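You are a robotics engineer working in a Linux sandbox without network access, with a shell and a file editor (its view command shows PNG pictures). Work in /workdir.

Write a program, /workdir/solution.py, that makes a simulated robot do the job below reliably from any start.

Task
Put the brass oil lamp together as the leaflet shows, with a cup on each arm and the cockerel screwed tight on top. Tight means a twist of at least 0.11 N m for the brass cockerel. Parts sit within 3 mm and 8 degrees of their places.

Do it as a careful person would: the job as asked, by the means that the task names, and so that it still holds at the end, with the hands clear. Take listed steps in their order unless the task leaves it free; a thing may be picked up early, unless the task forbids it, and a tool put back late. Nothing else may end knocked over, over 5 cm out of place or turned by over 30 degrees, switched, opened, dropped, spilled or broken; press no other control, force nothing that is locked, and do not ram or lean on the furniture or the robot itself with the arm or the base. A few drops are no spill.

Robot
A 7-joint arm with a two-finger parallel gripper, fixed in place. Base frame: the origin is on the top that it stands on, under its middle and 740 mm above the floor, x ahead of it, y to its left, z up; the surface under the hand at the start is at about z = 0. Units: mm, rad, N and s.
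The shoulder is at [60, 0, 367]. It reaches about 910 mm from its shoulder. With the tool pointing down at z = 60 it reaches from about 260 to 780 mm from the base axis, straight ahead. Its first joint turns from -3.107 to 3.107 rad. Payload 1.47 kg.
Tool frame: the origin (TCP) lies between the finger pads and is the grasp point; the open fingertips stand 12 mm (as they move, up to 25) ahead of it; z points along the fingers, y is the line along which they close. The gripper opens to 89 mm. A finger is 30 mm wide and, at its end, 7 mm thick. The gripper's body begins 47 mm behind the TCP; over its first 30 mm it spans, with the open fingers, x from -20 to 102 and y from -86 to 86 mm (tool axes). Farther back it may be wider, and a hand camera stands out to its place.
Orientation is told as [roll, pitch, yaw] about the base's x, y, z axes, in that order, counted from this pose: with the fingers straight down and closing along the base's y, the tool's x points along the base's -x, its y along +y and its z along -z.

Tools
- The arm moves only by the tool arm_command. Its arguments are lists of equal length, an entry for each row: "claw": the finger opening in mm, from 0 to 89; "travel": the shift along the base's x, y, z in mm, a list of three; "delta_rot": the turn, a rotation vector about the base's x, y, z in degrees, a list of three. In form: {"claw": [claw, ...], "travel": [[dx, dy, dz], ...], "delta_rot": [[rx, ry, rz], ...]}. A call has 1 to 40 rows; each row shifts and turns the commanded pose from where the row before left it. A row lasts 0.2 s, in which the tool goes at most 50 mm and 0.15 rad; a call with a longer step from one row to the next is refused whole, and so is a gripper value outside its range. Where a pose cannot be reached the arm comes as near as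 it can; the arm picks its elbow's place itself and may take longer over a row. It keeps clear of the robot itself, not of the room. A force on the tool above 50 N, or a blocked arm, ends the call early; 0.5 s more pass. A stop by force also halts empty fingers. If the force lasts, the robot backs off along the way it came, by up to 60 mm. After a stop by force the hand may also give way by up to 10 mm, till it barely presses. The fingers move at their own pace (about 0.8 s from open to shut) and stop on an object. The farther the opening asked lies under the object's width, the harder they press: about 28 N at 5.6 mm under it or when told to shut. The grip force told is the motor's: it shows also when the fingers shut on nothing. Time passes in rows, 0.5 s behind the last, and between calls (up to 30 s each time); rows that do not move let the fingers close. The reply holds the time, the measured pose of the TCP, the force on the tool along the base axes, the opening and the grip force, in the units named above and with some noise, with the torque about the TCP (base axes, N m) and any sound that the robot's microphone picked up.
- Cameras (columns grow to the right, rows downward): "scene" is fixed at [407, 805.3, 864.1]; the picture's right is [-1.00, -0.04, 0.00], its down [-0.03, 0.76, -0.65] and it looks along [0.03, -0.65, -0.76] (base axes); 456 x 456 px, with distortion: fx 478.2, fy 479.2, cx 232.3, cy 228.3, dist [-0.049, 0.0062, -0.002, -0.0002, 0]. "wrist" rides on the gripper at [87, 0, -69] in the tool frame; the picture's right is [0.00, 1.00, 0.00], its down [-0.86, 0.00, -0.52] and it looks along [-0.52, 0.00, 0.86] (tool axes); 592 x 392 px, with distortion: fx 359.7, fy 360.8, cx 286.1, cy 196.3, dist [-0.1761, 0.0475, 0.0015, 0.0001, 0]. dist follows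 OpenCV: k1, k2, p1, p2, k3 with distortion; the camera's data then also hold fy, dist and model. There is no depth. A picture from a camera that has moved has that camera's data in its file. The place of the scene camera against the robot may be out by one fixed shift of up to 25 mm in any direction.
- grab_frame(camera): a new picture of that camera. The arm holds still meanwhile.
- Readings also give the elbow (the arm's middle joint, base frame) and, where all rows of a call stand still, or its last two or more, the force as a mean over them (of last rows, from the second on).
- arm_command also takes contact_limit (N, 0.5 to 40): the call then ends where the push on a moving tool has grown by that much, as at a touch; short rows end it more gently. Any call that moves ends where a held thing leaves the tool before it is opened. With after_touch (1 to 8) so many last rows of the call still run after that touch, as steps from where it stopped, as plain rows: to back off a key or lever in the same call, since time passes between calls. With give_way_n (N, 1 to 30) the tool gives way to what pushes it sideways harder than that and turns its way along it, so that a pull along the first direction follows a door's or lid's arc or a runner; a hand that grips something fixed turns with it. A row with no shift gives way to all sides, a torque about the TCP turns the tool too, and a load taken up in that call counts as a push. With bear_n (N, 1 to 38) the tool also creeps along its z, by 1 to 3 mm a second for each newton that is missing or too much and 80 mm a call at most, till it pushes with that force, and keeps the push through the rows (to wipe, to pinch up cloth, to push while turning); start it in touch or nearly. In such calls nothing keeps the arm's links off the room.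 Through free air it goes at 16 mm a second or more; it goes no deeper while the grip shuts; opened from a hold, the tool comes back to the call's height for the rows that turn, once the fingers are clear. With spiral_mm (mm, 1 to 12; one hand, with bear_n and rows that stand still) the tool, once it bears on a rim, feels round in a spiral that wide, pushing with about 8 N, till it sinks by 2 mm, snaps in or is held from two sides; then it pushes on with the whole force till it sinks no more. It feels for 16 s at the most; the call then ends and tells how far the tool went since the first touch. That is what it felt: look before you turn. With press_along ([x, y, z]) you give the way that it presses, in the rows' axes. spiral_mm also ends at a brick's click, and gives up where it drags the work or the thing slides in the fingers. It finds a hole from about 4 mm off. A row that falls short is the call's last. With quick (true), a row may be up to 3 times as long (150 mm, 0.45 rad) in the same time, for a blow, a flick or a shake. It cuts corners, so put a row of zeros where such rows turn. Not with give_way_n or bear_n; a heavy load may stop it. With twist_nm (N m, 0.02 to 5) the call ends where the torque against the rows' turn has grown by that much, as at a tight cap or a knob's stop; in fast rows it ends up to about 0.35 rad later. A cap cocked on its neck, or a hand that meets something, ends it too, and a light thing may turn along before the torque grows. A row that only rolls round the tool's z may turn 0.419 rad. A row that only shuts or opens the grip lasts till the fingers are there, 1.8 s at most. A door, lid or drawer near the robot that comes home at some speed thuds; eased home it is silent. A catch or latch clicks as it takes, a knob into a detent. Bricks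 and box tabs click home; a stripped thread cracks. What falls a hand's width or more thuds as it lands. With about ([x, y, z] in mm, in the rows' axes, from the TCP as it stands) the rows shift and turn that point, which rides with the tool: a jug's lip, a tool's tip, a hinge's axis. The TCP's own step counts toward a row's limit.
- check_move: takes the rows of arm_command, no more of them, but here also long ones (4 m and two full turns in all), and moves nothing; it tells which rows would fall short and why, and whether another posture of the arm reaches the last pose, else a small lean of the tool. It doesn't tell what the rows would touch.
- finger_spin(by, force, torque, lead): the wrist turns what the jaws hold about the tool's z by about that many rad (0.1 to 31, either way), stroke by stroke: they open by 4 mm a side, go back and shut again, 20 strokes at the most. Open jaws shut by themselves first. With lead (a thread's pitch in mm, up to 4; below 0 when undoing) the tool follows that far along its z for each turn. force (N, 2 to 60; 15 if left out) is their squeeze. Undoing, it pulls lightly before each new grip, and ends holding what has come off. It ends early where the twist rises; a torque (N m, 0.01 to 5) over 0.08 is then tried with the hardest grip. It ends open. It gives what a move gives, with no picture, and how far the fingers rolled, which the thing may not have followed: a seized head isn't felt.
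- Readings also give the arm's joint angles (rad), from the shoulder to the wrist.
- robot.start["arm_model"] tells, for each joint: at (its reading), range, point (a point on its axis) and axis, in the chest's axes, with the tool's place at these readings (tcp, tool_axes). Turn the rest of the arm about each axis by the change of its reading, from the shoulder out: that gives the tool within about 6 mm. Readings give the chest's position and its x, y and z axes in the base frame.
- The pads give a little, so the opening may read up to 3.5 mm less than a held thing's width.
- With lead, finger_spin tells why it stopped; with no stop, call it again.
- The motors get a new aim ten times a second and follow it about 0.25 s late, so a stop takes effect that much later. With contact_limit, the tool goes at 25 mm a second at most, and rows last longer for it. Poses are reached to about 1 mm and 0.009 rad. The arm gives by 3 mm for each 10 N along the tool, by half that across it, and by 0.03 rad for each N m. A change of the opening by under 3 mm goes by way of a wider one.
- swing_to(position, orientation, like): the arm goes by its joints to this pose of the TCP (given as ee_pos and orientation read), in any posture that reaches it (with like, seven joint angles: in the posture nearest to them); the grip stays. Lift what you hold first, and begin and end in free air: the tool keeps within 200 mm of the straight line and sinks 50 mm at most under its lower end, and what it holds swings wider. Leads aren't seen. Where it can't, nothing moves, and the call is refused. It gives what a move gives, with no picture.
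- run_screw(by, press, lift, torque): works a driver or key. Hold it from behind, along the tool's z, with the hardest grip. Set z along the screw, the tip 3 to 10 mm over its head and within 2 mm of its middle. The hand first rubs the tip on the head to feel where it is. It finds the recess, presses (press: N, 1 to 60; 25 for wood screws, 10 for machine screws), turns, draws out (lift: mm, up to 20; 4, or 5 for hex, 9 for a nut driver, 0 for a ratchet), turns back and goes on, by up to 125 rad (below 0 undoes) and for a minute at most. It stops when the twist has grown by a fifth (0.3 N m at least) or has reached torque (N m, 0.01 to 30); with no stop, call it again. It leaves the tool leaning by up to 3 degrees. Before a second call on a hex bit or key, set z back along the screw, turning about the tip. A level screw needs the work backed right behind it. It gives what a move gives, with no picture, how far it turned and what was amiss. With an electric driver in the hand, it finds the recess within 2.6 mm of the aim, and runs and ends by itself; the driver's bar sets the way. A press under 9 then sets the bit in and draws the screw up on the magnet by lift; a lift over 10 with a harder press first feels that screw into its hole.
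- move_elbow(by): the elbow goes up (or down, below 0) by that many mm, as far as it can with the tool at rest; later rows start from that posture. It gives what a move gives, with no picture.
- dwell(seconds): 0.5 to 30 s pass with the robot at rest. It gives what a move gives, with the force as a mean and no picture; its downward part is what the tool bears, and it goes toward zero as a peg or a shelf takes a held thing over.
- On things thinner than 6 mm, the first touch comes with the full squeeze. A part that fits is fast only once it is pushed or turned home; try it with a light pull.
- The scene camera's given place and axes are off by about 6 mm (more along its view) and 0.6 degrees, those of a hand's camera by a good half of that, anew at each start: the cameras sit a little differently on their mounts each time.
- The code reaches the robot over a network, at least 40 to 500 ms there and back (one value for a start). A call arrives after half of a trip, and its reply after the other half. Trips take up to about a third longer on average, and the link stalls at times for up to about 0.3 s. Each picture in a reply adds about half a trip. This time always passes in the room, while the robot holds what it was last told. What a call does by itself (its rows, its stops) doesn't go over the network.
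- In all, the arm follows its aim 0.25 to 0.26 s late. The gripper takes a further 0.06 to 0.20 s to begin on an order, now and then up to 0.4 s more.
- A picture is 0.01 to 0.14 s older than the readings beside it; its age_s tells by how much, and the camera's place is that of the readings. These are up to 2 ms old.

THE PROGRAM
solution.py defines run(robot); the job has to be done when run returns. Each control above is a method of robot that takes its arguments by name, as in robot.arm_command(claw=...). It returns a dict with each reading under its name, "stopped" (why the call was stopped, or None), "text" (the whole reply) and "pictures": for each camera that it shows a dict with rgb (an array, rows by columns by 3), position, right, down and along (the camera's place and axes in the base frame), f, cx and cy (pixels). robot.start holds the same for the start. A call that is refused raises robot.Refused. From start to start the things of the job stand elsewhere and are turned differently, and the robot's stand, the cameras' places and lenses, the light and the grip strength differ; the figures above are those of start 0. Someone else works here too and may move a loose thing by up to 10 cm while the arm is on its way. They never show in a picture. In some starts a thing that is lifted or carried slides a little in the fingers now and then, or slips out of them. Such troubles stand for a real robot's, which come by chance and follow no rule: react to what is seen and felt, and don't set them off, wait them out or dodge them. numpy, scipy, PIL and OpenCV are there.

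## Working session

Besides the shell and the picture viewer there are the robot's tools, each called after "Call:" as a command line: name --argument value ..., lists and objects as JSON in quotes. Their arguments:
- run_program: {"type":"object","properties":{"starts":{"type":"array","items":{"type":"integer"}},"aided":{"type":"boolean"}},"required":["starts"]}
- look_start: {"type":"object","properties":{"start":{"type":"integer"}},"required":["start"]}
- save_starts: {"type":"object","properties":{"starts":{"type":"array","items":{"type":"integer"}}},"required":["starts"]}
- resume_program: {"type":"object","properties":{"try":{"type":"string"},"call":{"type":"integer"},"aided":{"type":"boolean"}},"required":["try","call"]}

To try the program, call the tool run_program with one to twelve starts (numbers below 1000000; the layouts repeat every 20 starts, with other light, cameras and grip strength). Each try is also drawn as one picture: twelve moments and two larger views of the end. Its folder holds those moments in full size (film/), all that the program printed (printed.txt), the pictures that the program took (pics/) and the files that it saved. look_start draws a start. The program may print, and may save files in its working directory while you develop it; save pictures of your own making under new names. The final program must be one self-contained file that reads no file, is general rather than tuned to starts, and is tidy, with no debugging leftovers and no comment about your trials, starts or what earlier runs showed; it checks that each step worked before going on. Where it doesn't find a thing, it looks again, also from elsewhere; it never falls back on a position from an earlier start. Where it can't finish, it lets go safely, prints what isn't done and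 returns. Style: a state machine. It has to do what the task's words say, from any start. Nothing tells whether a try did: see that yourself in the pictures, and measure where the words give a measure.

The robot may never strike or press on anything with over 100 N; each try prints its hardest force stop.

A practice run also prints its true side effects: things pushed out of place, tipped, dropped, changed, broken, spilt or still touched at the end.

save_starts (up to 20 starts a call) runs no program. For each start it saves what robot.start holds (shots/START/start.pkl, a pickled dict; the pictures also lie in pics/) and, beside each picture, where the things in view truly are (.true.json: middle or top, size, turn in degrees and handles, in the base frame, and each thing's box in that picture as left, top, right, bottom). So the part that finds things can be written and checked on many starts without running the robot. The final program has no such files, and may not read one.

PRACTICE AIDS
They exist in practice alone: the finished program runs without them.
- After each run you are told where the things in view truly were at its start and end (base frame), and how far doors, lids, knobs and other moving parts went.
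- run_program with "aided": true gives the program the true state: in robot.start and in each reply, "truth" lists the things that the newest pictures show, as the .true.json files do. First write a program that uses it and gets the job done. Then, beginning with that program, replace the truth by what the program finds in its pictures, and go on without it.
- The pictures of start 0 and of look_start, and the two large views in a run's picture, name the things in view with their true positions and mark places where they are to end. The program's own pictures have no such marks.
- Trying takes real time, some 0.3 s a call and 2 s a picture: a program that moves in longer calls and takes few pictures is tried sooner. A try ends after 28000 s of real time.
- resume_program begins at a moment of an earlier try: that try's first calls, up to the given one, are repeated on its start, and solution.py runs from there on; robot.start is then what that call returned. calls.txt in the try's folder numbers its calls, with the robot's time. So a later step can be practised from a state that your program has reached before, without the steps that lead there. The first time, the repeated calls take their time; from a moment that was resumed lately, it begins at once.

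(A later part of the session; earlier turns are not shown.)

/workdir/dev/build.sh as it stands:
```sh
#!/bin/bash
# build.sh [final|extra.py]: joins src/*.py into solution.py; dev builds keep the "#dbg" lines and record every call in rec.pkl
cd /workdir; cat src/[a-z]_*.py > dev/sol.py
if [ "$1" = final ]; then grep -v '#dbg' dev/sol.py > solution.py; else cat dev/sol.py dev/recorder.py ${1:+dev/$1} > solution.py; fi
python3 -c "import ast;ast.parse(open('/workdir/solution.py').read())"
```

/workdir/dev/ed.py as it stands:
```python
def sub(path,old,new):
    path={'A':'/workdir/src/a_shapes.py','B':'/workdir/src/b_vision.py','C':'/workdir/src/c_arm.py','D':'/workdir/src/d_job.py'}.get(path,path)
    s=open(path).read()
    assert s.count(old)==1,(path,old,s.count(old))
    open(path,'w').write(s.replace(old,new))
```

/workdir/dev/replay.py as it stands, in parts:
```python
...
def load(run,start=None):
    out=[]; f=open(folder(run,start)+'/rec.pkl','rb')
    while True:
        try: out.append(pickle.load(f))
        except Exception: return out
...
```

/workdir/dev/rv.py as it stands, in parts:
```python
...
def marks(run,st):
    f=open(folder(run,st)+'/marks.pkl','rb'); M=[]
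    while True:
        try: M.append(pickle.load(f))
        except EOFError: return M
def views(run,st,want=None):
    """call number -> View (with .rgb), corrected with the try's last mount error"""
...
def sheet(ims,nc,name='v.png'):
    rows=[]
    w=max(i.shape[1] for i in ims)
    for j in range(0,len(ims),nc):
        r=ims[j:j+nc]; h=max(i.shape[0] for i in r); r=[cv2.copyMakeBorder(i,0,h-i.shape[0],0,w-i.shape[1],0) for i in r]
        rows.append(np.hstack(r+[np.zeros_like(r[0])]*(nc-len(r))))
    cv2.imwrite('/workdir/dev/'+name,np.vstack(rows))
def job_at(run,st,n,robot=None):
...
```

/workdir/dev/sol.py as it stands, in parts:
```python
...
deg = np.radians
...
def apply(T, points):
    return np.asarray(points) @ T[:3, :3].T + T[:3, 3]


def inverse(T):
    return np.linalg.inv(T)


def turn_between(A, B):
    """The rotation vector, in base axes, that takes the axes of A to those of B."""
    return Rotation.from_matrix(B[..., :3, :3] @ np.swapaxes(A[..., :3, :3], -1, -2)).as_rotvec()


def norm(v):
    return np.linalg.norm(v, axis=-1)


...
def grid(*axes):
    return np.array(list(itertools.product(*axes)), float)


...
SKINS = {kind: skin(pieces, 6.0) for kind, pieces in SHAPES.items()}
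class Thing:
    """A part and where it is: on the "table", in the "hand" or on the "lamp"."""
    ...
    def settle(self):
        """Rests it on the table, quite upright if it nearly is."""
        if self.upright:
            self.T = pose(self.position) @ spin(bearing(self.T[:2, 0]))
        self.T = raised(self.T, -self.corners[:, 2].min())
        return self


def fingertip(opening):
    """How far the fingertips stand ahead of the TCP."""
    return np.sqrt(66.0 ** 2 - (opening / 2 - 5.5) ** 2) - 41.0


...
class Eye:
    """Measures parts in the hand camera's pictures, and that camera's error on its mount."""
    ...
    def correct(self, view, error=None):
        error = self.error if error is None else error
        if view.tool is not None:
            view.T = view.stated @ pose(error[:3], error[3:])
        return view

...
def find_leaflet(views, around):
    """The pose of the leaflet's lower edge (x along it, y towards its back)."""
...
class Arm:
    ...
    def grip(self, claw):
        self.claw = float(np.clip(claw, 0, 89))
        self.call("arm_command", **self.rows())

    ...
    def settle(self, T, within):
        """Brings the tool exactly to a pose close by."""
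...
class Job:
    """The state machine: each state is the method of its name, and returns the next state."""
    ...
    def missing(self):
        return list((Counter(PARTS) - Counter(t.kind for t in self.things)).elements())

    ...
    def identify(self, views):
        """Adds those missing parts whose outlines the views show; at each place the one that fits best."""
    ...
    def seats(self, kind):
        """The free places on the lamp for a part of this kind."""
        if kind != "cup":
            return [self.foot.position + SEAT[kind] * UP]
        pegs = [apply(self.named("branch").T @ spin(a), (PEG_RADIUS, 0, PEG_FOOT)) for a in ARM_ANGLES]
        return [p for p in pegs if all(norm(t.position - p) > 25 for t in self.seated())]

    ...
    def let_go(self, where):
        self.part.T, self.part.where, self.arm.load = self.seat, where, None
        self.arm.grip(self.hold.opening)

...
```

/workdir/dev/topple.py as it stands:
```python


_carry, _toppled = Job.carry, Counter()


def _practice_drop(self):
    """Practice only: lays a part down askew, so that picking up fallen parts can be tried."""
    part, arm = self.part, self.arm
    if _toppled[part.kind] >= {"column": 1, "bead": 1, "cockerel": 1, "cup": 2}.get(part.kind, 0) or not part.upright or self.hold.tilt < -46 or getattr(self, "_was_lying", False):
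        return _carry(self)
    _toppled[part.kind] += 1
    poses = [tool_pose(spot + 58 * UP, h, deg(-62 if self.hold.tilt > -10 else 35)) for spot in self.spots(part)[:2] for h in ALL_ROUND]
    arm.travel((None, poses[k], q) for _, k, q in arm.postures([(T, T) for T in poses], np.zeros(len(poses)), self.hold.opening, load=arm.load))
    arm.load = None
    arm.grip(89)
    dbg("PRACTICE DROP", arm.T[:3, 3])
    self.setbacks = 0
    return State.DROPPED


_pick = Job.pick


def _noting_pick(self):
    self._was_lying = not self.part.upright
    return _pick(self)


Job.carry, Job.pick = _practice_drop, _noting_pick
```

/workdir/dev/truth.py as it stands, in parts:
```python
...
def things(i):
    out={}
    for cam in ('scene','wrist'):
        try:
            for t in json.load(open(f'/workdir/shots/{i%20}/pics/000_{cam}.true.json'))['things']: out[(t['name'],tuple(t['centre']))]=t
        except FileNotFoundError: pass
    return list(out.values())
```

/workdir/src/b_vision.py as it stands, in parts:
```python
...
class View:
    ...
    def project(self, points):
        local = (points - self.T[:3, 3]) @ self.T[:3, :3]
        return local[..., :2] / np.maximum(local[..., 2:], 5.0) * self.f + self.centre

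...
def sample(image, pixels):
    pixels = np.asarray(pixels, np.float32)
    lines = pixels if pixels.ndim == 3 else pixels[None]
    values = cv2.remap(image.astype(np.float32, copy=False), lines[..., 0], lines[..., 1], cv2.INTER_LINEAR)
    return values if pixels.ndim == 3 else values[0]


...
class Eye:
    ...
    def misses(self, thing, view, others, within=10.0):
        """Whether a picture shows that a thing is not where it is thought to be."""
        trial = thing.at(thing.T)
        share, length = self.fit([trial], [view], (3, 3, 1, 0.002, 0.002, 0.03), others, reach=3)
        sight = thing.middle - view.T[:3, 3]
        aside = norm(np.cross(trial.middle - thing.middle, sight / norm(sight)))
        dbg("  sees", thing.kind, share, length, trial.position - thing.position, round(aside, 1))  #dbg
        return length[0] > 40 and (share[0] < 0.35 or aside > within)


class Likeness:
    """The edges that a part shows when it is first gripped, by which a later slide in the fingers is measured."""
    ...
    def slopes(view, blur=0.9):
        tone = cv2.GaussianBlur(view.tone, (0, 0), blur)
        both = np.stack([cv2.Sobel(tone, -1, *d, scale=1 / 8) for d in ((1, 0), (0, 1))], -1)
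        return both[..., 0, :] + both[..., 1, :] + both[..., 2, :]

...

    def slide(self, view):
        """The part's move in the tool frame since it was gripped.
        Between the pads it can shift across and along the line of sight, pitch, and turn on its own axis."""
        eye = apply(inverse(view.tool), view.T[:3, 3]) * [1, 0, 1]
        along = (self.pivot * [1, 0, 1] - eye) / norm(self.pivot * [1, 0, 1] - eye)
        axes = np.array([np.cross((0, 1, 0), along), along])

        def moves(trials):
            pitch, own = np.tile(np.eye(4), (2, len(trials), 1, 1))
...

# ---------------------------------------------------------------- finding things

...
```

```bash
cd /workdir/dev && export OMP_NUM_THREADS=1 OPENBLAS_NUM_THREADS=1 && cp ../src/b_vision.py /tmp/b_vision_old.py && cat > /tmp/e1.py <<'EOF'
import sys; sys.path.insert(0,'/workdir/dev')
from ed import sub
s=open('/workdir/src/b_vision.py').read()
a=s.index('    def slide(self, view):'); b=s.index('# ---------------------------------------------------------------- finding things')
new='''    def moves(self, trials):
        """Moves in the tool frame, from rows of: shift across and along the line of sight, pitch between the pads,
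        roll about the pinched point, and turn on the part's own axis."""
        def turns(angles, axis, point):
            T = np.tile(np.eye(4), (len(angles), 1, 1))
            T[:, :3, :3] = Rotation.from_rotvec(np.outer(angles, axis)).as_matrix()
            T[:, :3, 3] = point - T[:, :3, :3] @ point
            return T

        side, axis = np.array([0.0, 1.0, 0.0]), self.grip[:3, 2]
        T = (turns(trials[:, 2], side, self.pivot) @ turns(trials[:, 3], np.cross(side, axis), self.pinch)
             @ turns(trials[:, 4], axis, self.grip[:3, 3]))
        T[:, :3, 3] += trials[:, :2] @ [np.cross(side, self.sight), self.sight]
        return T

    def match(self, view, trials, blur):
        """How well the edges agree with a view after each move; small moves are the likelier."""
        slope = self.slopes(view, blur)
        slope /= norm(slope)[..., None] + 0.15
        scores, moves = [], self.moves(trials)
        for M in np.array_split(view.tool @ moves, len(trials) // 500 + 1):
            found = sample(slope, view.project(self.points @ M[:, :3, :3].transpose(0, 2, 1) + M[:, None, :3, 3]))
            scores.append(((found * self.normals).sum(-1) ** 4).mean(1))
        size = np.c_[moves[:, :3, 3] / 45, trials[:, 2:4] / (0.7, 0.2)]
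        return np.concatenate(scores) / (1 + norm(size) ** 2)

    def slide(self, view):
        """The part's move in the tool frame since it was gripped."""
        few = np.arange(-2, 3)
        turns = few if self.turns else [0]
        trials = grid(np.arange(-20, 20.1, 0.8), np.arange(-21, 21.1, 3), deg(np.arange(-16, 16.1, 2)),
                      deg([-3, 0, 3]), [0])
        unmoved = grid([0], [0], [0], [0], 0.08 * np.array(turns))
        seeds = np.vstack([unmoved, trials[np.argsort(-self.match(view, trials, 2.0))[:8]]])
        for step in ((0.4, 1.2, 0.014, 0.012, 0.025), (0.15, 0.4, 0.005, 0.004, 0.008)):
            for offsets in (grid(few, few, few, [0], turns), grid([0], [0], [0], few, turns)):
                trials = seeds[:, None] + offsets * step
                scores = self.match(view, np.vstack(trials), 0.9).reshape(len(seeds), -1)
                seeds = trials[np.arange(len(seeds)), scores.argmax(1)]
        scores = scores.max(1)
        scores[:len(unmoved)] *= 1.1
        self.score = scores.max()  #dbg
        return self.moves(seeds)[scores.argmax()]


'''
open('/workdir/src/b_vision.py','w').write(s[:a]+new+s[b:])
sub('B','''        sight = thing.middle - view.T[:3, 3]
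        self.end_on = abs(sight @ thing.T[:3, 2]) > 0.92 * norm(sight)
''','''        x, y, z = apply(self.grip, SKINS[thing.kind]).T
        wide = np.abs(y) * (np.abs(x) < 15) * (z < fingertip(view.opening))
        self.pinch = np.c_[x, 0 * y, z][wide > wide.max() - 1].mean(0)
        sight = (self.pivot - apply(inverse(view.tool), view.T[:3, 3])) * [1, 0, 1]
        self.sight = sight / norm(sight)
        sight = thing.middle - view.T[:3, 3]
        self.end_on = abs(sight @ thing.T[:3, 2]) > 0.92 * norm(sight)
''')
EOF
python3 /tmp/e1.py && ./build.sh && cat > t_slide.py <<'EOF'
from rv import *
import re,sys,glob,time
for d in sorted(glob.glob('/workdir/runs/'+sys.argv[1])):
    run,st=re.findall(r'(\d+)_start(\d+)',d)[0]
    rows=[]
    for l in open(d+'/log.txt'):
        if 'in hand' in l:
            v=[float(x) for x in re.findall(r'-?\d+\.?\d*',l)]
            if v[1]>6: rows.append((int(v[0]),l.strip(),v))
    L=load(run,st); M=marks(run,st)
    firsts=[i+1 for i,(n,k,r) in enumerate(L[:-1]) if n=='arm_command' and k['claw']==[0.0] and L[i+1][0]=='grab_frame' and not any(k['travel'][0])]
    V,eye=views(run,st,[n for n,_,_ in rows]+firsts)
    for n,l,v in rows:
        m=[m for m in M if m['n']>=n and m['likeness']][0]; m0=[m for m in M if m['n']<n][-1]
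        if m0['state']=='PICK' and len(sys.argv)<3: continue
        f=max(i for i in firsts if i<n); kind=m0['things'][m0['part']][0]
        k=Likeness(Thing(kind,V[f].tool@m['likeness']['grip']),V[f]); t=time.time()
        s=k.slide(V[n]); dd=inverse(k.grip)@s@k.grip
        roll=np.degrees(np.arcsin((s@k.grip)[1,2])-np.arcsin(k.grip[1,2]))
        print(st,kind,l[:70],'->',dd[:3,3],np.degrees(turn_between(np.eye(4),dd)).round(1),'roll %.1f'%roll,round(k.score,2),'%.1fs'%(time.time()-t), '***' if norm(dd[:2,3]-v[2:4])>0.6 else '')
EOF
timeout 550 python3 t_slide.py '017_start[23]0'
```

```text
20 pan [38] in hand 24.8 [-0.01 -2.08 -0.21] [-0.8  0.   0. ] 0.32 -> [-0.26 -1.58 -0.38] [-0.2  1.1 -0. ] roll 1.1 0.34 4.4s 
20 pan [44] in hand 24.8 [-0.  0.  0.] [-0.  0. -0.] 0.31 -> [-0.16 -0.3  -0.36] [0.3 0.7 0. ] roll 0.7 0.34 3.5s 
20 pan [48] in hand 24.8 [-0.  0.  0.] [-0.  0. -0.] 0.3 -> [-0.21 -0.75 -0.32] [ 0.   0.9 -0. ] roll 0.9 0.35 3.5s ***
20 column [76] in hand 26.7 [ 0. -0. -0.] [ 0. -0.  0.] 0.48 -> [ 0. -0. -0.] [-0. -0.  0.] roll 0.0 0.48 3.6s 
20 branch [108] in hand 27.2 [-0.  0. -0.] [-0. -0. -0.] 0.52 -> [0. 0. 0.] [ 0.  0. -0.] roll 0.0 0.52 5.5s 
20 bead [137] in hand 31.5 [ 0. -0.  0.] [ 0. -0.  0.] 0.51 -> [-0. -0.  0.] [-0.  0.  0.] roll 0.0 0.51 4.2s 
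20 cockerel [167] in hand 9.9 [ 0. -0.  0.] [ 0.  0. -0.] 0.59 -> [-0. -0.  0.] [ 0.  0. -0.] roll 0.0 0.59 5.4s 
20 cup [260] in hand 45.6 [-0.  0.  0.] [ 0.  0. -0.] 0.52 -> [-0. -0.  0.] [ 0. -0.  0.] roll 0.0 0.52 5.4s 
20 cup [286] in hand 44.8 [ 0.  0. -0.] [-0. -0.  0.] 0.65 -> [ 0.  0. -0.] [-0. -0.  0.] roll 0.0 0.65 5.3s 
20 cup [312] in hand 45.1 [-0.  0.  0.] [-0.  0.  0.] 0.63 -> [-0.  0.  0.] [-0.  0.  0.] roll 0.0 0.63 5.2s 
30 pan [37] in hand 25.9 [ 0. -0. -0.] [ 0.  0. -0.] 0.57 -> [0. 0. 0.] [ 0.  0. -0.] roll 0.0 0.57 4.3s 
30 column [68] in hand 26.5 [ 1.23  4.55 -1.3 ] [ 1.4 -0.4  0. ] 0.25 -> [-3.17  1.03 -1.13] [ 0.4  3.  -0. ] roll 3.0 0.37 4.3s ***
30 column [75] in hand 26.5 [-0.21 -0.79 -0.92] [-1.3  0.3 -0. ] 0.25 -> [-3.4   1.18 -1.11] [ 0.2  3.3 -0. ] roll 3.2 0.38 4.1s ***
30 column [78] in hand 26.5 [-0.17 -0.63 -0.97] [-1.   0.3 -0. ] 0.27 -> [-3.37  0.29 -1.37] [ 0.4  3.  -0. ] roll 3.0 0.39 4.1s ***
```

```bash
cd /workdir/dev && export OMP_NUM_THREADS=1 OPENBLAS_NUM_THREADS=1 && cat > /tmp/e2.py <<'EOF'
import sys; sys.path.insert(0,'/workdir/dev')
from ed import sub
sub('B','''    def match(self, view, trials, blur):
        """How well the edges agree with a view after each move; small moves are the likelier."""
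        slope = self.slopes(view, blur)
        slope /= norm(slope)[..., None] + 0.15
        scores, moves = [], self.moves(trials)
        for M in np.array_split(view.tool @ moves, len(trials) // 500 + 1):
            found = sample(slope, view.project(self.points @ M[:, :3, :3].transpose(0, 2, 1) + M[:, None, :3, 3]))
            scores.append(((found * self.normals).sum(-1) ** 4).mean(1))
''','''    def match(self, view, trials, blur, count):
        """How well so many edge points agree with a view after each move; small moves are the likelier."""
        slope = self.slopes(view, blur)
        slope /= norm(slope)[..., None] + 0.15
        scores, moves, points = [], self.moves(trials), self.points[:count]
        for M in np.array_split(view.tool @ moves, len(trials) // 500 + 1):
            found = sample(slope, view.project(points @ M[:, :3, :3].transpose(0, 2, 1) + M[:, None, :3, 3]))
            scores.append((np.einsum("ijk,jk->ij", found, self.normals[:count]) ** 4).mean(1))
''')
sub('B','self.match(view, trials, 2.0))[:8]','self.match(view, trials, 2.0, 250))[:10]')
sub('B','np.vstack(trials), 0.9)','np.vstack(trials), 0.9, 500)')
EOF
python3 /tmp/e2.py && ./build.sh && (timeout 560 python3 t_slide.py '017_start3[0-5]' > /tmp/s1.txt & timeout 560 python3 t_slide.py '01[67]_start[12][2-7]' > /tmp/s2.txt; wait) ; cat /tmp/s1.txt /tmp/s2.txt | grep -v 'roll -\?0.0' | cut -c1-170; cat /tmp/s1.txt /tmp/s2.txt | wc -l
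```

```text
30 column [68] in hand 26.5 [ 1.23  4.55 -1.3 ] [ 1.4 -0.4  0. ] 0.25 -> [-3.18  1.02 -1.09] [ 0.   3.1 -0. ] roll 3.0 0.37 2.4s ***
30 column [75] in hand 26.5 [-0.21 -0.79 -0.92] [-1.3  0.3 -0. ] 0.25 -> [-3.4   1.18 -1.11] [ 0.2  3.3 -0. ] roll 3.2 0.38 2.5s ***
30 column [78] in hand 26.5 [-0.17 -0.63 -0.97] [-1.   0.3 -0. ] 0.27 -> [-3.37  0.29 -1.37] [ 0.4  3.  -0. ] roll 3.0 0.39 2.4s ***
33 pan [38] in hand 24.5 [0.   0.42 0.06] [-0. -0.  0.] 0.54 -> [-0.05  0.42  0.06] [0.  0.2 0. ] roll -0.2 0.54 2.4s 
33 branch [100] in hand 26.9 [ 0.03 -0.05 -0.1 ] [0.3 0.1 2.9] 0.49 -> [-0.25 -0.21 -0.1 ] [-0.2  0.9  4.1] roll -0.9 0.51 3.9s 
34 branch [113] in hand 27.0 [ 0.14 -0.24 -1.24] [-0.2 -0.1  4.1] 0.47 -> [-0.   -0.32 -1.24] [-0.4  0.3  4.6] roll -0.5 0.47 3.1s 
34 cup [265] in hand 43.8 [0.34 0.2  3.87] [ 1.5 -2.7  0. ] 0.62 -> [0.06 0.18 3.97] [ 1.7 -2.4  0. ] roll -0.2 0.62 1.6s 
14 cockerel [250] in hand 10.1 [-0.31 -0.01 -1.32] [ 0.   2.3 -0. ] 0.32 -> [-0.43 -0.39 -1.45] [-0.4  2.2  1. ] roll -0.5 0.32 4.2s 
15 column [102] in hand 35.9 [  0.01 -21.89   2.3 ] [-17.6  -0.    0. ] 0.36 -> [0.08 3.98 1.71] [ 8.8 -0.2 -0. ] roll 0.2 0.34 1.9s ***
15 column [112] in hand 35.9 [ -0.01  12.   -11.36] [-5.5 -0.   0. ] 0.2 -> [-0.4  11.73 -5.84] [-5.3  1.1 -0.1] roll -1.1 0.18 1.7s 
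15 column [119] in hand 35.1 [-0.    0.29  8.76] [-8.4 -0.   0. ] 0.24 -> [-0.96  2.72 -1.72] [-3.5  2.8 -0.1] roll -2.8 0.22 2.2s ***
15 column [120] in hand 35.1 [-0.    0.34  8.54] [-8.3 -0.   0. ] 0.23 -> [-0.08  0.31  8.35] [-8.3  0.2 -0. ] roll -0.2 0.22 2.3s 
15 column [121] in hand 35.1 [-0.    0.31  8.35] [-8.3 -0.   0. ] 0.23 -> [-0.08  0.31  8.35] [-8.3  0.2 -0. ] roll -0.2 0.22 2.1s 
15 column [122] in hand 35.1 [ 0.   -1.24 11.65] [-10.8  -0.    0. ] 0.23 -> [-0.96  3.39 -1.83] [-2.8  2.8 -0.1] roll -2.8 0.22 2.2s ***
15 column [123] in hand 35.1 [ 0.01 -8.21 10.88] [-17.1  -0.    0. ] 0.23 -> [-1.04  3.32 -1.82] [-3.1  3.  -0.1] roll -3.0 0.22 1.7s ***
15 column [124] in hand 35.1 [ 0.01 -8.21 10.88] [-17.1  -0.    0. ] 0.23 -> [-1.04  3.32 -1.82] [-3.1  3.  -0.1] roll -3.0 0.22 1.9s ***
15 column [125] in hand 35.1 [-0.    0.34  8.54] [-8.3 -0.   0. ] 0.23 -> [-0.08  0.31  8.35] [-8.3  0.2 -0. ] roll -0.2 0.22 1.9s 
15 column [126] in hand 35.1 [-0.    0.66  8.68] [-8.1 -0.   0. ] 0.23 -> [-0.96  2.88 -0.94] [-3.8  2.8 -0.1] roll -2.8 0.22 2.1s ***
15 column [127] in hand 35.1 [ 0.   -0.37  9.97] [-9.5 -0.   0. ] 0.23 -> [-0.8   2.78  0.29] [-3.8  2.3 -0.1] roll -2.3 0.22 2.1s ***
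15 column [128] in hand 35.1 [ 0.   -1.26 12.29] [-11.1  -0.    0. ] 0.23 -> [-1.04  3.23 -1.8 ] [-3.2  3.  -0.1] roll -3.0 0.22 1.8s ***
15 column [129] in hand 35.1 [ 0.   -0.07 10.11] [-9.3 -0.   0. ] 0.23 -> [-1.04  3.23 -1.8 ] [-3.2  3.  -0.1] roll -3.0 0.22 1.6s ***
15 column [130] in hand 35.1 [ 0.   -1.07 12.03] [-10.8  -0.    0. ] 0.23 -> [-1.04  3.35 -2.03] [-3.2  3.  -0.1] roll -3.0 0.22 1.6s ***
15 column [131] in hand 35.1 [-0.    0.49  8.52] [-8.3 -0.   0. ] 0.23 -> [-0.8   2.85 -0.33] [-3.6  2.3 -0.1] roll -2.3 0.22 1.6s ***
17 pan [45] in hand 25.6 [ 0.59 -1.03 -1.61] [-0.7 -0.4 -0. ] 0.36 -> [ 0.06  0.22 -1.81] [ 0.2 -0.7  0. ] roll -0.7 0.41 1.6s ***
17 branch [135] in hand 26.2 [-0.54 -0.93 -5.94] [-5.1  2.8 -2.9] 0.31 -> [ 0.28 -0.38 -6.12] [-2.5 -0.  -4.2] roll -1.2 0.39 2.8s ***
17 cockerel [247] in hand 29.9 [-0.    0.3  -0.59] [-2.2 -0.  -1.7] 0.44 -> [-0.02  0.3  -0.59] [-2.2  0.2 -1.6] roll 0.2 0.44 2.9s 
22 branch [111] in hand 27.5 [-0.  0.  0.] [0. 0. 0.] 0.51 -> [-0.51  0.12 -0.17] [-0.4  1.1  1.6] roll -1.1 0.52 2.2s 
23 pan [50] in hand 24.7 [-0.21  0.37  0.04] [ 0.  0. -0.] 0.54 -> [-0.17  0.39  0.04] [ 0.1 -0.2  0. ] roll 0.2 0.57 1.5s 
27 pan [37] in hand 24.6 [ 0.11 -0.41  0.08] [ 0. -0.  0.] 0.5 -> [ 0.21 -0.38  0.08] [ 0.1 -0.4  0. ] roll -0.5 0.54 1.7s 
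95
```

```bash
cd /workdir && for d in runs/017_* runs/016_* runs/013_*; do echo "== $d"; awk '/CHOOSE/{exit} /guess (foot|pan)/{print}' $d/log.txt | cut -c1-100; done | head -130; cat runs/017_start39/printed.txt | head -20
```

```text
== runs/017_start20
[14]   guess pan [524.1  230.72   0.04] 0.0 0.86 [1.] [2851.]
[14]   guess foot [520.94 227.32   0.16] 0.0 0.81 [0.85] [1982.]
[14]   guess foot [401.22  90.96   0.03] 0.0 0.86 [0.93] [1553.]
== runs/017_start22
[13]   guess pan [ 451.26 -318.86    0.02] 0.0 0.9 [0.98] [3002.]
[13]   guess foot [ 449.41 -316.73    0.14] 0.0 0.81 [0.8] [2046.]
[13]   guess foot [ 300.5  -130.87   -0.  ] 0.0 0.87 [0.94] [1307.]
== runs/017_start23
[13]   guess pan [ 294.11 -153.95    0.05] 0.0 0.84 [0.97] [1395.]
[13]   guess foot [ 300.01 -336.06    0.01] 0.0 0.83 [0.9] [1436.]
== runs/017_start27
[13]   guess pan [642.19 187.73   0.03] 0.0 0.89 [0.99] [2308.]
[13]   guess foot [630.82 184.2    0.15] 0.0 0.77 [0.71] [1720.]
[13]   guess foot [408.31 169.81   0.  ] 0.0 0.87 [0.96] [1711.]
== runs/017_start30
[13]   guess pan [637.34 172.01   0.04] 0.0 0.85 [0.99] [2365.]
[13]   guess foot [626.13 168.17   0.17] 0.0 0.77 [0.75] [1771.]
[13]   guess foot [283.72  48.77   0.01] 0.0 0.84 [0.9] [1222.]
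== runs/017_start33
[13]   guess foot [515.09  59.05   0.  ] 0.0 0.88 [0.9] [1637.]
[13]   guess pan [517.26  51.4   -0.13] 0.0 0.77 [0.97] [2316.]
[13]   guess pan [679.59 270.76   0.03] 0.0 0.88 [0.99] [1909.]
== runs/017_start34
[13]   guess pan [634.05 238.52   0.03] 0.0 0.86 [0.97] [2038.]
[13]   guess foot [631.74 235.47   0.01] 0.0 0.78 [0.29] [1377.]
[13]   guess foot [318.03 202.58   0.  ] 0.0 0.8 [0.97] [1440.]
== runs/017_start35
[13]   guess pan [607.52 160.43   0.04] 0.0 0.87 [0.99] [2408.]
[13]   guess foot [600.   153.94   0.16] 0.0 0.81 [0.67] [1792.]
[13]   guess foot [520.31  31.58   0.02] 0.0 0.86 [0.84] [1796.]
== runs/017_start36
[13]   guess foot [ 246.58 -330.43    0.  ] 0.0 0.85 [0.9] [1821.]
[13]   guess pan [ 244.   -331.88   -0.13] 0.0 0.76 [0.89] [2702.]
[13]   guess pan [ 232.33 -136.71    0.04] 0.0 0.85 [0.98] [1955.]
== runs/017_start39
[13]   guess foot [446.8  291.31   0.02] 0.0 0.86 [0.89] [1763.]
[13]   guess pan [444.72 296.21  -0.11] 0.0 0.81 [0.99] [2557.]
[13]   guess foot [212.83 324.32   0.17] 0.0 0.75 [0.69] [1155.]
== runs/016_start14
[13]   guess foot [318.34 201.66  -0.01] 0.0 0.88 [0.89] [1426.]
[13]   guess pan [307.27 201.99  -0.12] 0.0 0.77 [0.96] [1924.]
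[13]   guess pan [632.29 238.59   0.03] 0.0 0.87 [0.99] [2147.]
== runs/016_start15
[13]   guess foot [520.66  32.26   0.01] 0.0 0.87 [0.97] [1761.]
[13]   guess pan [521.5   27.04  -0.13] 0.0 0.81 [0.92] [2564.]
[13]   guess pan [608.15 160.77   0.03] 0.0 0.87 [0.96] [2405.]
== runs/016_start16
[13]   guess foot [ 246.75 -329.12    0.01] 0.0 0.9 [0.86] [1701.]
[13]   guess pan [ 244.13 -335.03   -0.12] 0.0 0.8 [0.95] [2432.]
[13]   guess pan [ 230.62 -136.15    0.02] 0.0 0.89 [0.99] [2400.]
== runs/016_start17
[13]   guess pan [478.04 272.77   0.01] 0.0 0.9 [0.99] [2683.]
[13]   guess foot [477.98 266.9    0.13] 0.0 0.82 [0.7] [1878.]
[13]   guess foot [489.01  30.65  -0.  ] 0.0 0.86 [0.94] [1406.]
== runs/013_start1
[13]   guess pan [600.43 115.83   0.04] 0.8724800459312443 [0.94] [2104.]
[13]   guess foot [323.28 154.52   0.01] 0.8423245353359998 [0.97] [1573.]
== runs/013_start10
[14]   guess pan [636.88 171.78   0.03] 0.8979562467247727 [0.99] [2361.]
[14]   guess foot [284.13  51.33  -0.  ] 0.7872786538814999 [0.85] [1203.]
== runs/013_start11
[13]   guess pan [632.32 208.93   0.03] 0.8873206539049376 [0.99] [2318.]
[13]   guess foot [309.88 189.77  -0.  ] 0.8447812239079526 [0.96] [1357.]
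== runs/013_start12
[14]   guess foot [509.35  80.65  -0.01] 0.8974910480548949 [0.99] [1695.]
[14]   guess pan [505.71 456.05   0.01] 0.8876525824772407 [0.89] [1663.]
== runs/013_start2
[13]   guess pan [ 451.22 -318.71    0.02] 0.8945519919890522 [0.99] [2694.]
[13]   guess foot [ 301.14 -130.2    -0.01] 0.7801452987974278 [0.9] [1341.]
== runs/013_start4
[13]   guess pan [646.77 227.12   0.02] 0.8748534067538823 [0.95] [2186.]
[13]   guess foot [444.4  103.78  -0.  ] 0.871609496388401 [0.96] [1673.]
== runs/013_start5
[13]   guess pan [584.99 114.14   0.02] 0.8844421824712366 [0.97] [2491.]
[13]   guess foot [389.64 198.     0.  ] 0.8612949521160607 [0.98] [1641.]
== runs/013_start6
[13]   guess pan [738.14 165.57   0.04] 0.8549442733827443 [0.98] [1810.]
[13]   guess foot [444.9   53.23   0.01] 0.8162433377423766 [0.79] [1676.]
== runs/013_start7
[13]   guess pan [641.72 190.82   0.03] 0.868909908927722 [0.99] [1893.]
[13]   guess foot [409.14 169.62   0.01] 0.8657816129143425 [0.93] [1810.]
== runs/013_start8
[13]   guess pan [595.9  211.92   0.04] 0.8606298706415397 [0.99] [2512.]
[13]   guess foot [355.84 200.81   0.02] 0.856690496416049 [0.98] [1562.]
Looking for the foot.
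Looking for the foot.
Looking for the foot.
Looking for the foot.
Looking for the foot.
Looking for the foot.
Looking for the foot.
Looking for the foot.
Looking for the foot.
Looking for the foot.
Looking for the foot.
Looking for the foot.
Looking for the foot.
Looking for the foot.
Looking for the foot.
Not on the lamp: pan, column, branch, bead, cockerel, cup, cup, cup.
The cockerel is not screwed tight.
```

```bash
cd /workdir && grep -h "guess" runs/01[4-7]_*/log.txt | wc -l; for d in runs/01[4-7]_*; do echo "== $d"; grep guess $d/log.txt | grep -v "guess \(foot\|pan\)" | awk '{$1=$1};1' | tr -d '[]' | awk '{k=$1" "int(($4+1000)/40)" "int(($5+1000)/40); a[k]=a[k]" | "$3" "$7" m"$8" s"$9; n[k]++} END{for(k in a) if(n[k]>1) print k a[k]}'; done | cut -c1-220 | head -120
```

```text
1439
== runs/014_start13
80 41 30 | column 95.0 m0.79 s0.8 | column 95.0 m0.79 s0.8
13 35 22 | cockerel 0.0 m0.79 s0.83 | cockerel 0.0 m0.78 s0.82
13 32 28 | column 0.0 m0.85 s0.94 | column 0.0 m0.85 s0.95
149 35 22 | cockerel 0.0 m0.78 s0.81 | cockerel 0.0 m0.78 s0.82
149 31 24 | branch 0.0 m0.61 s0.78 | branch 0.0 m0.61 s0.79
149 36 32 | column 0.0 m0.82 s0.87 | column 179.0 m0.81 s0.65 | cup 177.0 m0.74 s0.35 | cup 0.0 m0.73 s0.46
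149 34 27 | bead 0.0 m0.83 s0.85 | bead 80.0 m0.73 s0.44
113 36 29 | cup 0.0 m0.82 s0.8 | cup 177.0 m0.72 s0.48
13 31 24 | branch 0.0 m0.6 s0.71 | branch 0.0 m0.6 s0.72
149 37 34 | cup 0.0 m0.78 s0.66 | cup 174.0 m0.72 s0.58
149 43 36 | cup 63.0 m0.77 s0.76 | cup 165.0 m0.72 s0.49
== runs/014_start14
222 33 21 | cockerel 0.0 m0.73 s0.8 | cockerel 0.0 m0.72 s0.81
222 33 22 | cockerel 91.0 m0.64 s0.46 | cockerel 90.0 m0.63 s0.46 | cockerel 90.0 m0.63 s0.46
222 37 32 | cup 0.0 m0.81 s0.86 | cup 171.0 m0.73 s0.59
222 37 26 | column 0.0 m0.84 s0.85 | column 0.0 m0.83 s0.88 | column 176.0 m0.8 s0.47 | column 176.0 m0.79 s0.5
90 38 28 | cup 0.0 m0.78 s0.74 | cup 171.0 m0.73 s0.54
222 30 24 | branch 0.0 m0.59 s0.77 | branch 0.0 m0.59 s0.77 | branch 0.0 m0.58 s0.77
90 37 32 | cup 0.0 m0.84 s0.87 | cup 47.0 m0.77 s0.72 | cup 176.0 m0.74 s0.56
222 38 28 | cup 0.0 m0.79 s0.76 | cup 171.0 m0.71 s0.57 | cup 38.0 m0.69 s0.75
146 37 25 | column 95.0 m0.8 s0.72 | column 95.0 m0.8 s0.72
222 42 36 | cup 56.0 m0.72 s0.64 | cup 174.0 m0.7 s0.42
== runs/015_start13
283 34 24 | cockerel 101.0 m0.73 s0.64 | cockerel 101.0 m0.73 s0.65 | cockerel 101.0 m0.73 s0.64 | cockerel 101.0 m0.73 s0.64 | cockerel 101.0 m0.65 s0.61 | cockerel 101.0 m0.65 s0.61 | cockerel 101.0 m0.65 s0.61 | cocke
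112 36 31 | cup 68.0 m0.73 s0.73 | cup 68.0 m0.73 s0.73 | cup 180.0 m0.65 s0.3 | cup 180.0 m0.65 s0.27 | cup 0.0 m0.64 s0.28 | cup 0.0 m0.64 s0.26
137 37 28 | column 0.0 m0.83 s0.78 | column 180.0 m0.82 s0.51 | cup 180.0 m0.78 s0.27 | cup 0.0 m0.72 s0.35 | cup 68.0 m0.72 s0.3
423 33 23 | cup 68.0 m0.81 s0.88 | cup 180.0 m0.72 s0.33 | cup 0.0 m0.71 s0.3
13 35 22 | cockerel 0.0 m0.78 s0.84 | cockerel 0.0 m0.67 s0.73
13 32 28 | column 0.0 m0.85 s0.93 | column 0.0 m0.84 s0.92
87 30 28 | column 96.0 m0.74 s0.78 | column 96.0 m0.74 s0.78 | column 96.0 m0.74 s0.79
65 30 28 | column 0.0 m0.84 s0.88 | column 0.0 m0.84 s0.87 | column 0.0 m0.82 s0.87 | column 180.0 m0.77 s0.42 | column 180.0 m0.77 s0.41 | column 180.0 m0.75 s0.4
137 36 31 | cup 68.0 m0.77 s0.89 | cup 180.0 m0.67 s0.35 | cup 0.0 m0.67 s0.29
398 36 31 | cup 68.0 m0.76 s0.86 | cup 180.0 m0.66 s0.3 | cup 0.0 m0.66 s0.25
230 36 31 | cup 68.0 m0.77 s0.85 | cup 180.0 m0.67 s0.28 | cup 0.0 m0.66 s0.24
112 37 29 | column 96.0 m0.77 s0.77 | column 96.0 m0.77 s0.76 | cup 180.0 m0.67 s0.27
398 34 29 | cup 180.0 m0.7 s0.41 | cup 0.0 m0.69 s0.29
13 31 24 | branch 0.0 m0.6 s0.71 | branch 0.0 m0.6 s0.71
== runs/015_start14
314 31 13 | cockerel 101.0 m0.71 s0.41 | cockerel 0.0 m0.59 s0.26
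286 36 26 | cockerel 0.0 m0.53 s0.25 | cockerel 101.0 m0.52 s0.26 | cockerel 101.0 m0.52 s0.25
574 36 26 | cockerel 0.0 m0.53 s0.27 | cockerel 0.0 m0.51 s0.19
314 31 14 | cockerel 101.0 m0.72 s0.35 | cockerel 101.0 m0.72 s0.4 | cockerel 101.0 m0.71 s0.41 | cockerel 101.0 m0.66 s0.42
520 29 15 | cockerel 0.0 m0.52 s0.2 | cockerel 101.0 m0.46 s0.23 | cockerel 101.0 m0.46 s0.26
438 27 16 | cockerel 101.0 m0.7 s0.3 | cockerel 101.0 m0.7 s0.46
351 26 16 | cockerel 0.0 m0.56 s0.16 | cockerel 0.0 m0.56 s0.2
226 35 25 | cockerel 0.0 m0.6 s0.41 | cockerel 0.0 m0.6 s0.42 | cockerel 101.0 m0.51 s0.32 | cockerel 101.0 m0.51 s0.36 | cockerel 101.0 m0.51 s0.32 | cockerel 101.0 m0.51 s0.34 | cockerel 101.0 m0.51 s0.37 | cockerel 10
514 35 25 | cockerel 0.0 m0.54 s0.29 | cockerel 0.0 m0.54 s0.19 | cockerel 101.0 m0.5 s0.25 | cockerel 101.0 m0.5 s0.25 | cockerel 101.0 m0.49 s0.24 | cockerel 101.0 m0.49 s0.25
314 36 26 | cockerel 101.0 m0.58 s0.2 | cockerel 101.0 m0.58 s0.2 | cockerel 101.0 m0.58 s0.2 | cockerel 101.0 m0.58 s0.18 | cockerel 101.0 m0.58 s0.19 | cockerel 101.0 m0.56 s0.19 | cockerel 0.0 m0.52 s0.16 | cockerel 0
432 36 26 | cockerel 101.0 m0.48 s0.15 | cockerel 101.0 m0.47 s0.15
267 39 23 | cockerel 0.0 m0.59 s0.16 | cockerel 101.0 m0.58 s0.12 | cockerel 101.0 m0.57 s0.08
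351 26 18 | cockerel 101.0 m0.56 s0.12 | cockerel 101.0 m0.57 s0.09
555 39 23 | cockerel 0.0 m0.59 s0.16 | cockerel 101.0 m0.58 s0.14 | cockerel 101.0 m0.56 s0.13
502 35 25 | cockerel 101.0 m0.68 s0.48 | cockerel 101.0 m0.66 s0.51
584 20 7 | cockerel 101.0 m0.59 s0.05 | cockerel 101.0 m0.6 s0.01
420 36 26 | cockerel 0.0 m0.59 s0.35 | cockerel 0.0 m0.58 s0.36 | cockerel 101.0 m0.57 s0.36
420 29 15 | cockerel 101.0 m0.68 s0.25 | cockerel 101.0 m0.67 s0.31
286 35 25 | cockerel 101.0 m0.55 s0.4 | cockerel 101.0 m0.53 s0.34 | cockerel 0.0 m0.51 s0.26
574 35 25 | cockerel 101.0 m0.55 s0.4 | cockerel 101.0 m0.55 s0.38 | cockerel 101.0 m0.53 s0.37 | cockerel 101.0 m0.52 s0.34
410 36 26 | cockerel 0.0 m0.54 s0.28 | cockerel 0.0 m0.53 s0.25 | cockerel 101.0 m0.53 s0.18 | cockerel 101.0 m0.52 s0.19 | cockerel 0.0 m0.51 s0.18
492 36 26 | cockerel 0.0 m0.53 s0.25 | cockerel 101.0 m0.52 s0.18
273 25 16 | cockerel 101.0 m0.64 s0.25 | cockerel 101.0 m0.63 s0.21
584 17 13 | cockerel 101.0 m0.5 s0.13 | cockerel 101.0 m0.5 s0.2
561 25 16 | cockerel 101.0 m0.64 s0.25 | cockerel 101.0 m0.64 s0.29
351 25 16 | cockerel 101.0 m0.54 s0.27 | cockerel 101.0 m0.54 s0.27
432 35 25 | cockerel 0.0 m0.53 s0.23 | cockerel 0.0 m0.53 s0.34 | cockerel 101.0 m0.5 s0.27 | cockerel 101.0 m0.5 s0.26
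13 33 21 | cockerel 0.0 m0.74 s0.85 | cockerel 0.0 m0.74 s0.86
520 36 26 | cockerel 101.0 m0.58 s0.21 | cockerel 101.0 m0.58 s0.2 | cockerel 101.0 m0.58 s0.2 | cockerel 101.0 m0.56 s0.15 | cockerel 0.0 m0.52 s0.15
473 39 23 | cockerel 0.0 m0.59 s0.17 | cockerel 101.0 m0.58 s0.13 | cockerel 101.0 m0.57 s0.12
296 35 25 | cockerel 101.0 m0.68 s0.53 | cockerel 101.0 m0.66 s0.48
584 35 25 | cockerel 101.0 m0.68 s0.42 | cockerel 101.0 m0.66 s0.49
410 35 25 | cockerel 101.0 m0.55 s0.4 | cockerel 101.0 m0.53 s0.37 | cockerel 101.0 m0.52 s0.37 | cockerel 101.0 m0.51 s0.31
492 35 25 | cockerel 101.0 m0.55 s0.37 | cockerel 101.0 m0.55 s0.37 | cockerel 101.0 m0.53 s0.34 | cockerel 0.0 m0.51 s0.2
584 15 0 | cockerel 101.0 m0.5 s0.2 | cockerel 101.0 m0.5 s0.16
351 24 15 | cockerel 101.0 m0.65 s0.32 | cockerel 101.0 m0.65 s0.31
451 42 26 | cockerel 0.0 m0.71 s0.44 | cockerel 101.0 m0.65 s0.29
232 35 25 | cockerel 101.0 m0.61 s0.34 | cockerel 101.0 m0.6 s0.37 | cockerel 0.0 m0.57 s0.23 | cockerel 101.0 m0.56 s0.35 | cockerel 101.0 m0.54 s0.31 | cockerel 0.0 m0.54 s0.24
314 30 14 | cockerel 101.0 m0.66 s0.42 | cockerel 0.0 m0.51 s0.25
520 31 14 | cockerel 101.0 m0.71 s0.46 | cockerel 101.0 m0.69 s0.37 | cockerel 101.0 m0.65 s0.34 | cockerel 101.0 m0.65 s0.38
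351 24 17 | cockerel 0.0 m0.61 s0.01 | cockerel 101.0 m0.66 s0.34 | cockerel 101.0 m0.63 s0.34
351 24 18 | cockerel 0.0 m0.63 s0.11 | cockerel 101.0 m0.57 s0.06 | cockerel 101.0 m0.58 s0.07
479 29 15 | cockerel 101.0 m0.66 s0.4 | cockerel 0.0 m0.52 s0.17
397 38 23 | cockerel 101.0 m0.61 s0.29 | cockerel 101.0 m0.59 s0.21
391 39 23 | cockerel 0.0 m0.59 s0.17 | cockerel 101.0 m0.58 s0.13 | cockerel 101.0 m0.56 s0.13
76 36 26 | column 96.0 m0.81 s0.77 | column 96.0 m0.81 s0.76
337 22 30 | cockerel 101.0 m0.51 s0.16 | cockerel 101.0 m0.5 s0.23
420 35 25 | cockerel 101.0 m0.67 s0.46 | cockerel 101.0 m0.65 s0.53
296 30 14 | cockerel 101.0 m0.64 s0.24 | cockerel 101.0 m0.63 s0.3
584 30 14 | cockerel 101.0 m0.64 s0.28 | cockerel 101.0 m0.63 s0.25
337 29 15 | cockerel 101.0 m0.68 s0.4 | cockerel 101.0 m0.68 s0.38
584 30 15 | cockerel 101.0 m0.69 s0.43 | cockerel 101.0 m0.69 s0.43 | cockerel 101.0 m0.69 s0.42 | cockerel 101.0 m0.68 s0.39
584 27 16 | cockerel 0.0 m0.57 s0.22 | cockerel 101.0 m0.54 s0.23 | cockerel 101.0 m0.54 s0.18
584 27 17 | cockerel 101.0 m0.53 s0.34 | cockerel 101.0 m0.49 s0.09 | cockerel 101.0 m0.49 s0.1
584 27 18 | cockerel 0.0 m0.57 s0.22 | cockerel 0.0 m0.56 s0.19 | cockerel 0.0 m0.55 s0.16 | cockerel 0.0 m0.55 s0.09 | cockerel 101.0 m0.52 s0.11 | cockerel 101.0 m0.51 s0.1 | cockerel 101.0 m0.51 s0.1 | cockerel 101.0 
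327 36 26 | cockerel 0.0 m0.53 s0.26 | cockerel 0.0 m0.51 s0.18
584 27 19 | cockerel 101.0 m0.54 s0.16 | cockerel 101.0 m0.53 s0.16 | cockerel 0.0 m0.53 s0.12
369 36 26 | cockerel 0.0 m0.51 s0.21 | cockerel 101.0 m0.51 s0.16 | cockerel 101.0 m0.51 s0.19 | cockerel 0.0 m0.51 s0.18
561 38 23 | cockerel 101.0 m0.62 s0.27 | cockerel 101.0 m0.59 s0.23
357 29 15 | cockerel 101.0 m0.69 s0.21 | cockerel 101.0 m0.68 s0.2 | cockerel 0.0 m0.52 s0.13
479 36 26 | cockerel 101.0 m0.58 s0.22 | cockerel 101.0 m0.58 s0.21 | cockerel 101.0 m0.58 s0.2 | cockerel 101.0 m0.58 s0.2 | cockerel 101.0 m0.58 s0.21 | cockerel 101.0 m0.56 s0.15 | cockerel 0.0 m0.52 s0.15
420 30 14 | cockerel 101.0 m0.64 s0.24 | cockerel 101.0 m0.63 s0.24
308 42 26 | cockerel 101.0 m0.49 s0.22 | cockerel 101.0 m0.48 s0.19 | cockerel 101.0 m0.48 s0.2
351 38 28 | cup 0.0 m0.82 s0.83 | cup 180.0 m0.72 s0.35 | cup 68.0 m0.7 s0.35
561 26 23 | cockerel 0.0 m0.6 s0.08 | cockerel 0.0 m0.57 s0.12
584 26 17 | cockerel 101.0 m0.49 s0.13 | cockerel 101.0 m0.49 s0.14 | cockerel 101.0 m0.49 s0.11 | cockerel 101.0 m0.49 s0.12 | cockerel 101.0 m0.48 s0.12 | cockerel 0.0 m0.53 s0.16 | cockerel 0.0 m0.5 s0.05 | cockerel 1
337 36 26 | cockerel 101.0 m0.58 s0.33 | cockerel 101.0 m0.57 s0.32 | cockerel 0.0 m0.59 s0.25
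584 26 18 | cockerel 101.0 m0.49 s0.09 | cockerel 101.0 m0.49 s0.1 | cockerel 0.0 m0.48 s0.06
420 22 24 | cockerel 101.0 m0.69 s0.09 | cockerel 101.0 m0.66 s0.1
379 36 26 | cockerel 101.0 m0.58 s0.31 | cockerel 101.0 m0.56 s0.34
337 14 25 | cockerel 101.0 m0.64 s0.1 | cockerel 101.0 m0.63 s0.15
369 35 25 | cockerel 101.0 m0.54 s0.35 | cockerel 101.0 m0.53 s0.31 | cockerel 101.0 m0.5 s0.37 | cockerel 101.0 m0.48 s0.31 | cockerel 0.0 m0.46 s0.18
584 26 19 | cockerel 0.0 m0.5 s0.11 | cockerel 101.0 m0.49 s0.12
533 36 26 | cockerel 0.0 m0.53 s0.25 | cockerel 101.0 m0.52 s0.21
584 25 10 | cockerel 0.0 m0.51 s0.07 | cockerel 101.0 m0.5 s0.16 | cockerel 101.0 m0.49 s0.18
308 38 22 | cockerel 101.0 m0.56 s0.15 | cockerel 101.0 m0.55 s0.15
479 31 14 | cockerel 101.0 m0.71 s0.36 | cockerel 101.0 m0.7 s0.35 | cockerel 101.0 m0.69 s0.45 | cockerel 101.0 m0.66 s0.38
514 39 23 | cockerel 101.0 m0.58 s0.13 | cockerel 101.0 m0.56 s0.11
397 36 26 | cockerel 101.0 m0.58 s0.18 | cockerel 101.0 m0.58 s0.21 | cockerel 101.0 m0.56 s0.19 | cockerel 0.0 m0.53 s0.15
267 36 26 | cockerel 0.0 m0.5 s0.24 | cockerel 101.0 m0.48 s0.15 | cockerel 101.0 m0.47 s0.14
555 36 26 | cockerel 0.0 m0.5 s0.23 | cockerel 101.0 m0.47 s0.12
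```

```bash
cd /workdir/dev && cat > /tmp/e3.py <<'EOF'
import sys; sys.path.insert(0,'/workdir/dev')
from ed import sub
sub('D','''                        found.append((match + share[0] + 0.05 * thing.upright, Thing(thing.kind, thing.T).settle()))
''','''                        score = match + 0.4 * min(share[0], 0.8) + 0.02 * thing.upright
                        found.append((score, Thing(thing.kind, thing.T).settle()))
''')
sub('D','''            self.eye, self.views = Eye(), []
''','''            self.eye, self.views, self.things[:] = Eye(), [], []
''')
sub('D','''        arm, part = self.arm, self.part
        self.let_go("lamp")
''','''        arm, part = self.arm, self.part
        self.seat[:3, 3] = min(self.seats(part.kind), key=lambda place: norm(place - self.seat[:3, 3]))
        self.let_go("lamp")
''')
EOF
python3 /tmp/e3.py; cd ..; cat runs/01[67]_*/log.txt | grep -E '^\[[0-9]+\] (pan|column|branch|bead|cockerel|cup) \[' | tr -d '[]' | awk '{k=$2; s[k]=s[k]" "$3} END{for(k in s) print k, s[k]}' | python3 -c "
import sys,numpy as np
for l in sys.stdin:
    k,*v=l.split(); v=np.sort(np.array(v,float)); print(k,len(v),v[:8],np.median(v))"; cat runs/01[67]_*/log.txt | grep -E '^\[[0-9]+\] lamp' | tr -d '[]' | awk '{print $3}' | sort -n | head -12 | paste -s
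```

```text
cockerel 30 [0.61 0.69 0.69 0.7  0.71 0.71 0.72 0.73] 0.78
column 22 [0.72 0.75 0.78 0.79 0.82 0.83 0.84 0.85] 0.895
pan 23 [0.91 0.94 0.95 0.95 0.97 0.97 0.97 0.98] 0.98
bead 20 [0.7  0.71 0.79 0.82 0.85 0.85 0.86 0.86] 0.87
branch 80 [0.69 0.72 0.72 0.75 0.76 0.76 0.79 0.79] 0.85
cup 60 [0.67 0.68 0.78 0.78 0.79 0.8  0.8  0.82] 0.88
0.66	0.66	0.66	0.67	0.67	0.68	0.69	0.7	0.7	0.7	0.7	0.7
```

```bash
cd /workdir/dev && export OMP_NUM_THREADS=1 OPENBLAS_NUM_THREADS=1 && ./build.sh topple.py && cat > /tmp/t39.py <<'EOF'
import sys; sys.path.insert(0,'/workdir/dev')
from rv import *
V,eye=views(17,39,range(0,14)); L=load(17,39)
j=Job(type('R',(),{'start':L[0][2]})); j.views=[Eye().correct(v) for v in V.values()]
j.room.leaflet=find_leaflet(j.views,j.centre); j.identify(j.views); print(j.missing())
EOF
python3 /tmp/t39.py
```

```text
  guess foot [446.8  291.31   0.02] 0.0 0.86 [0.89] [1763.]
  guess pan [444.72 296.21  -0.11] 0.0 0.81 [0.99] [2557.]
  guess column [506.31 181.48   0.01] 0.0 0.86 [0.9] [643.]
  guess pan [191.62 332.19   0.05] 0.0 0.85 [0.99] [1652.]
  guess cockerel [641.22 126.04   0.01] 0.0 0.79 [0.86] [309.]
  guess cockerel [641.18 126.06   0.01] 0.0 0.79 [0.86] [309.]
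  guess bead [643.01 124.15  -0.02] 0.0 0.68 [0.56] [304.]
  guess bead [643.28 124.15  -0.02] 0.0 0.68 [0.54] [307.]
  guess cup [302.64 123.19   0.03] 0.0 0.79 [0.83] [328.]
  guess cup [ 37.36 302.14   0.05] 0.0 0.74 [0.71] [204.]
  guess bead [  8.23 314.85  -0.  ] 0.0 0.65 [0.3] [203.]
  guess cup [-47.54 288.59   0.02] 0.0 0.72 [0.63] [161.]
  guess bead [-48.92 289.7    0.03] 0.0 0.64 [0.34] [182.]
  guess bead [203.93 116.4    0.03] 0.0 0.69 [0.74] [319.]
  guess branch [641.13 244.59   0.02] 0.0 0.6 [0.76] [1455.]
  guess branch [641.14 244.6    0.02] 0.0 0.59 [0.77] [1457.]
[]
```

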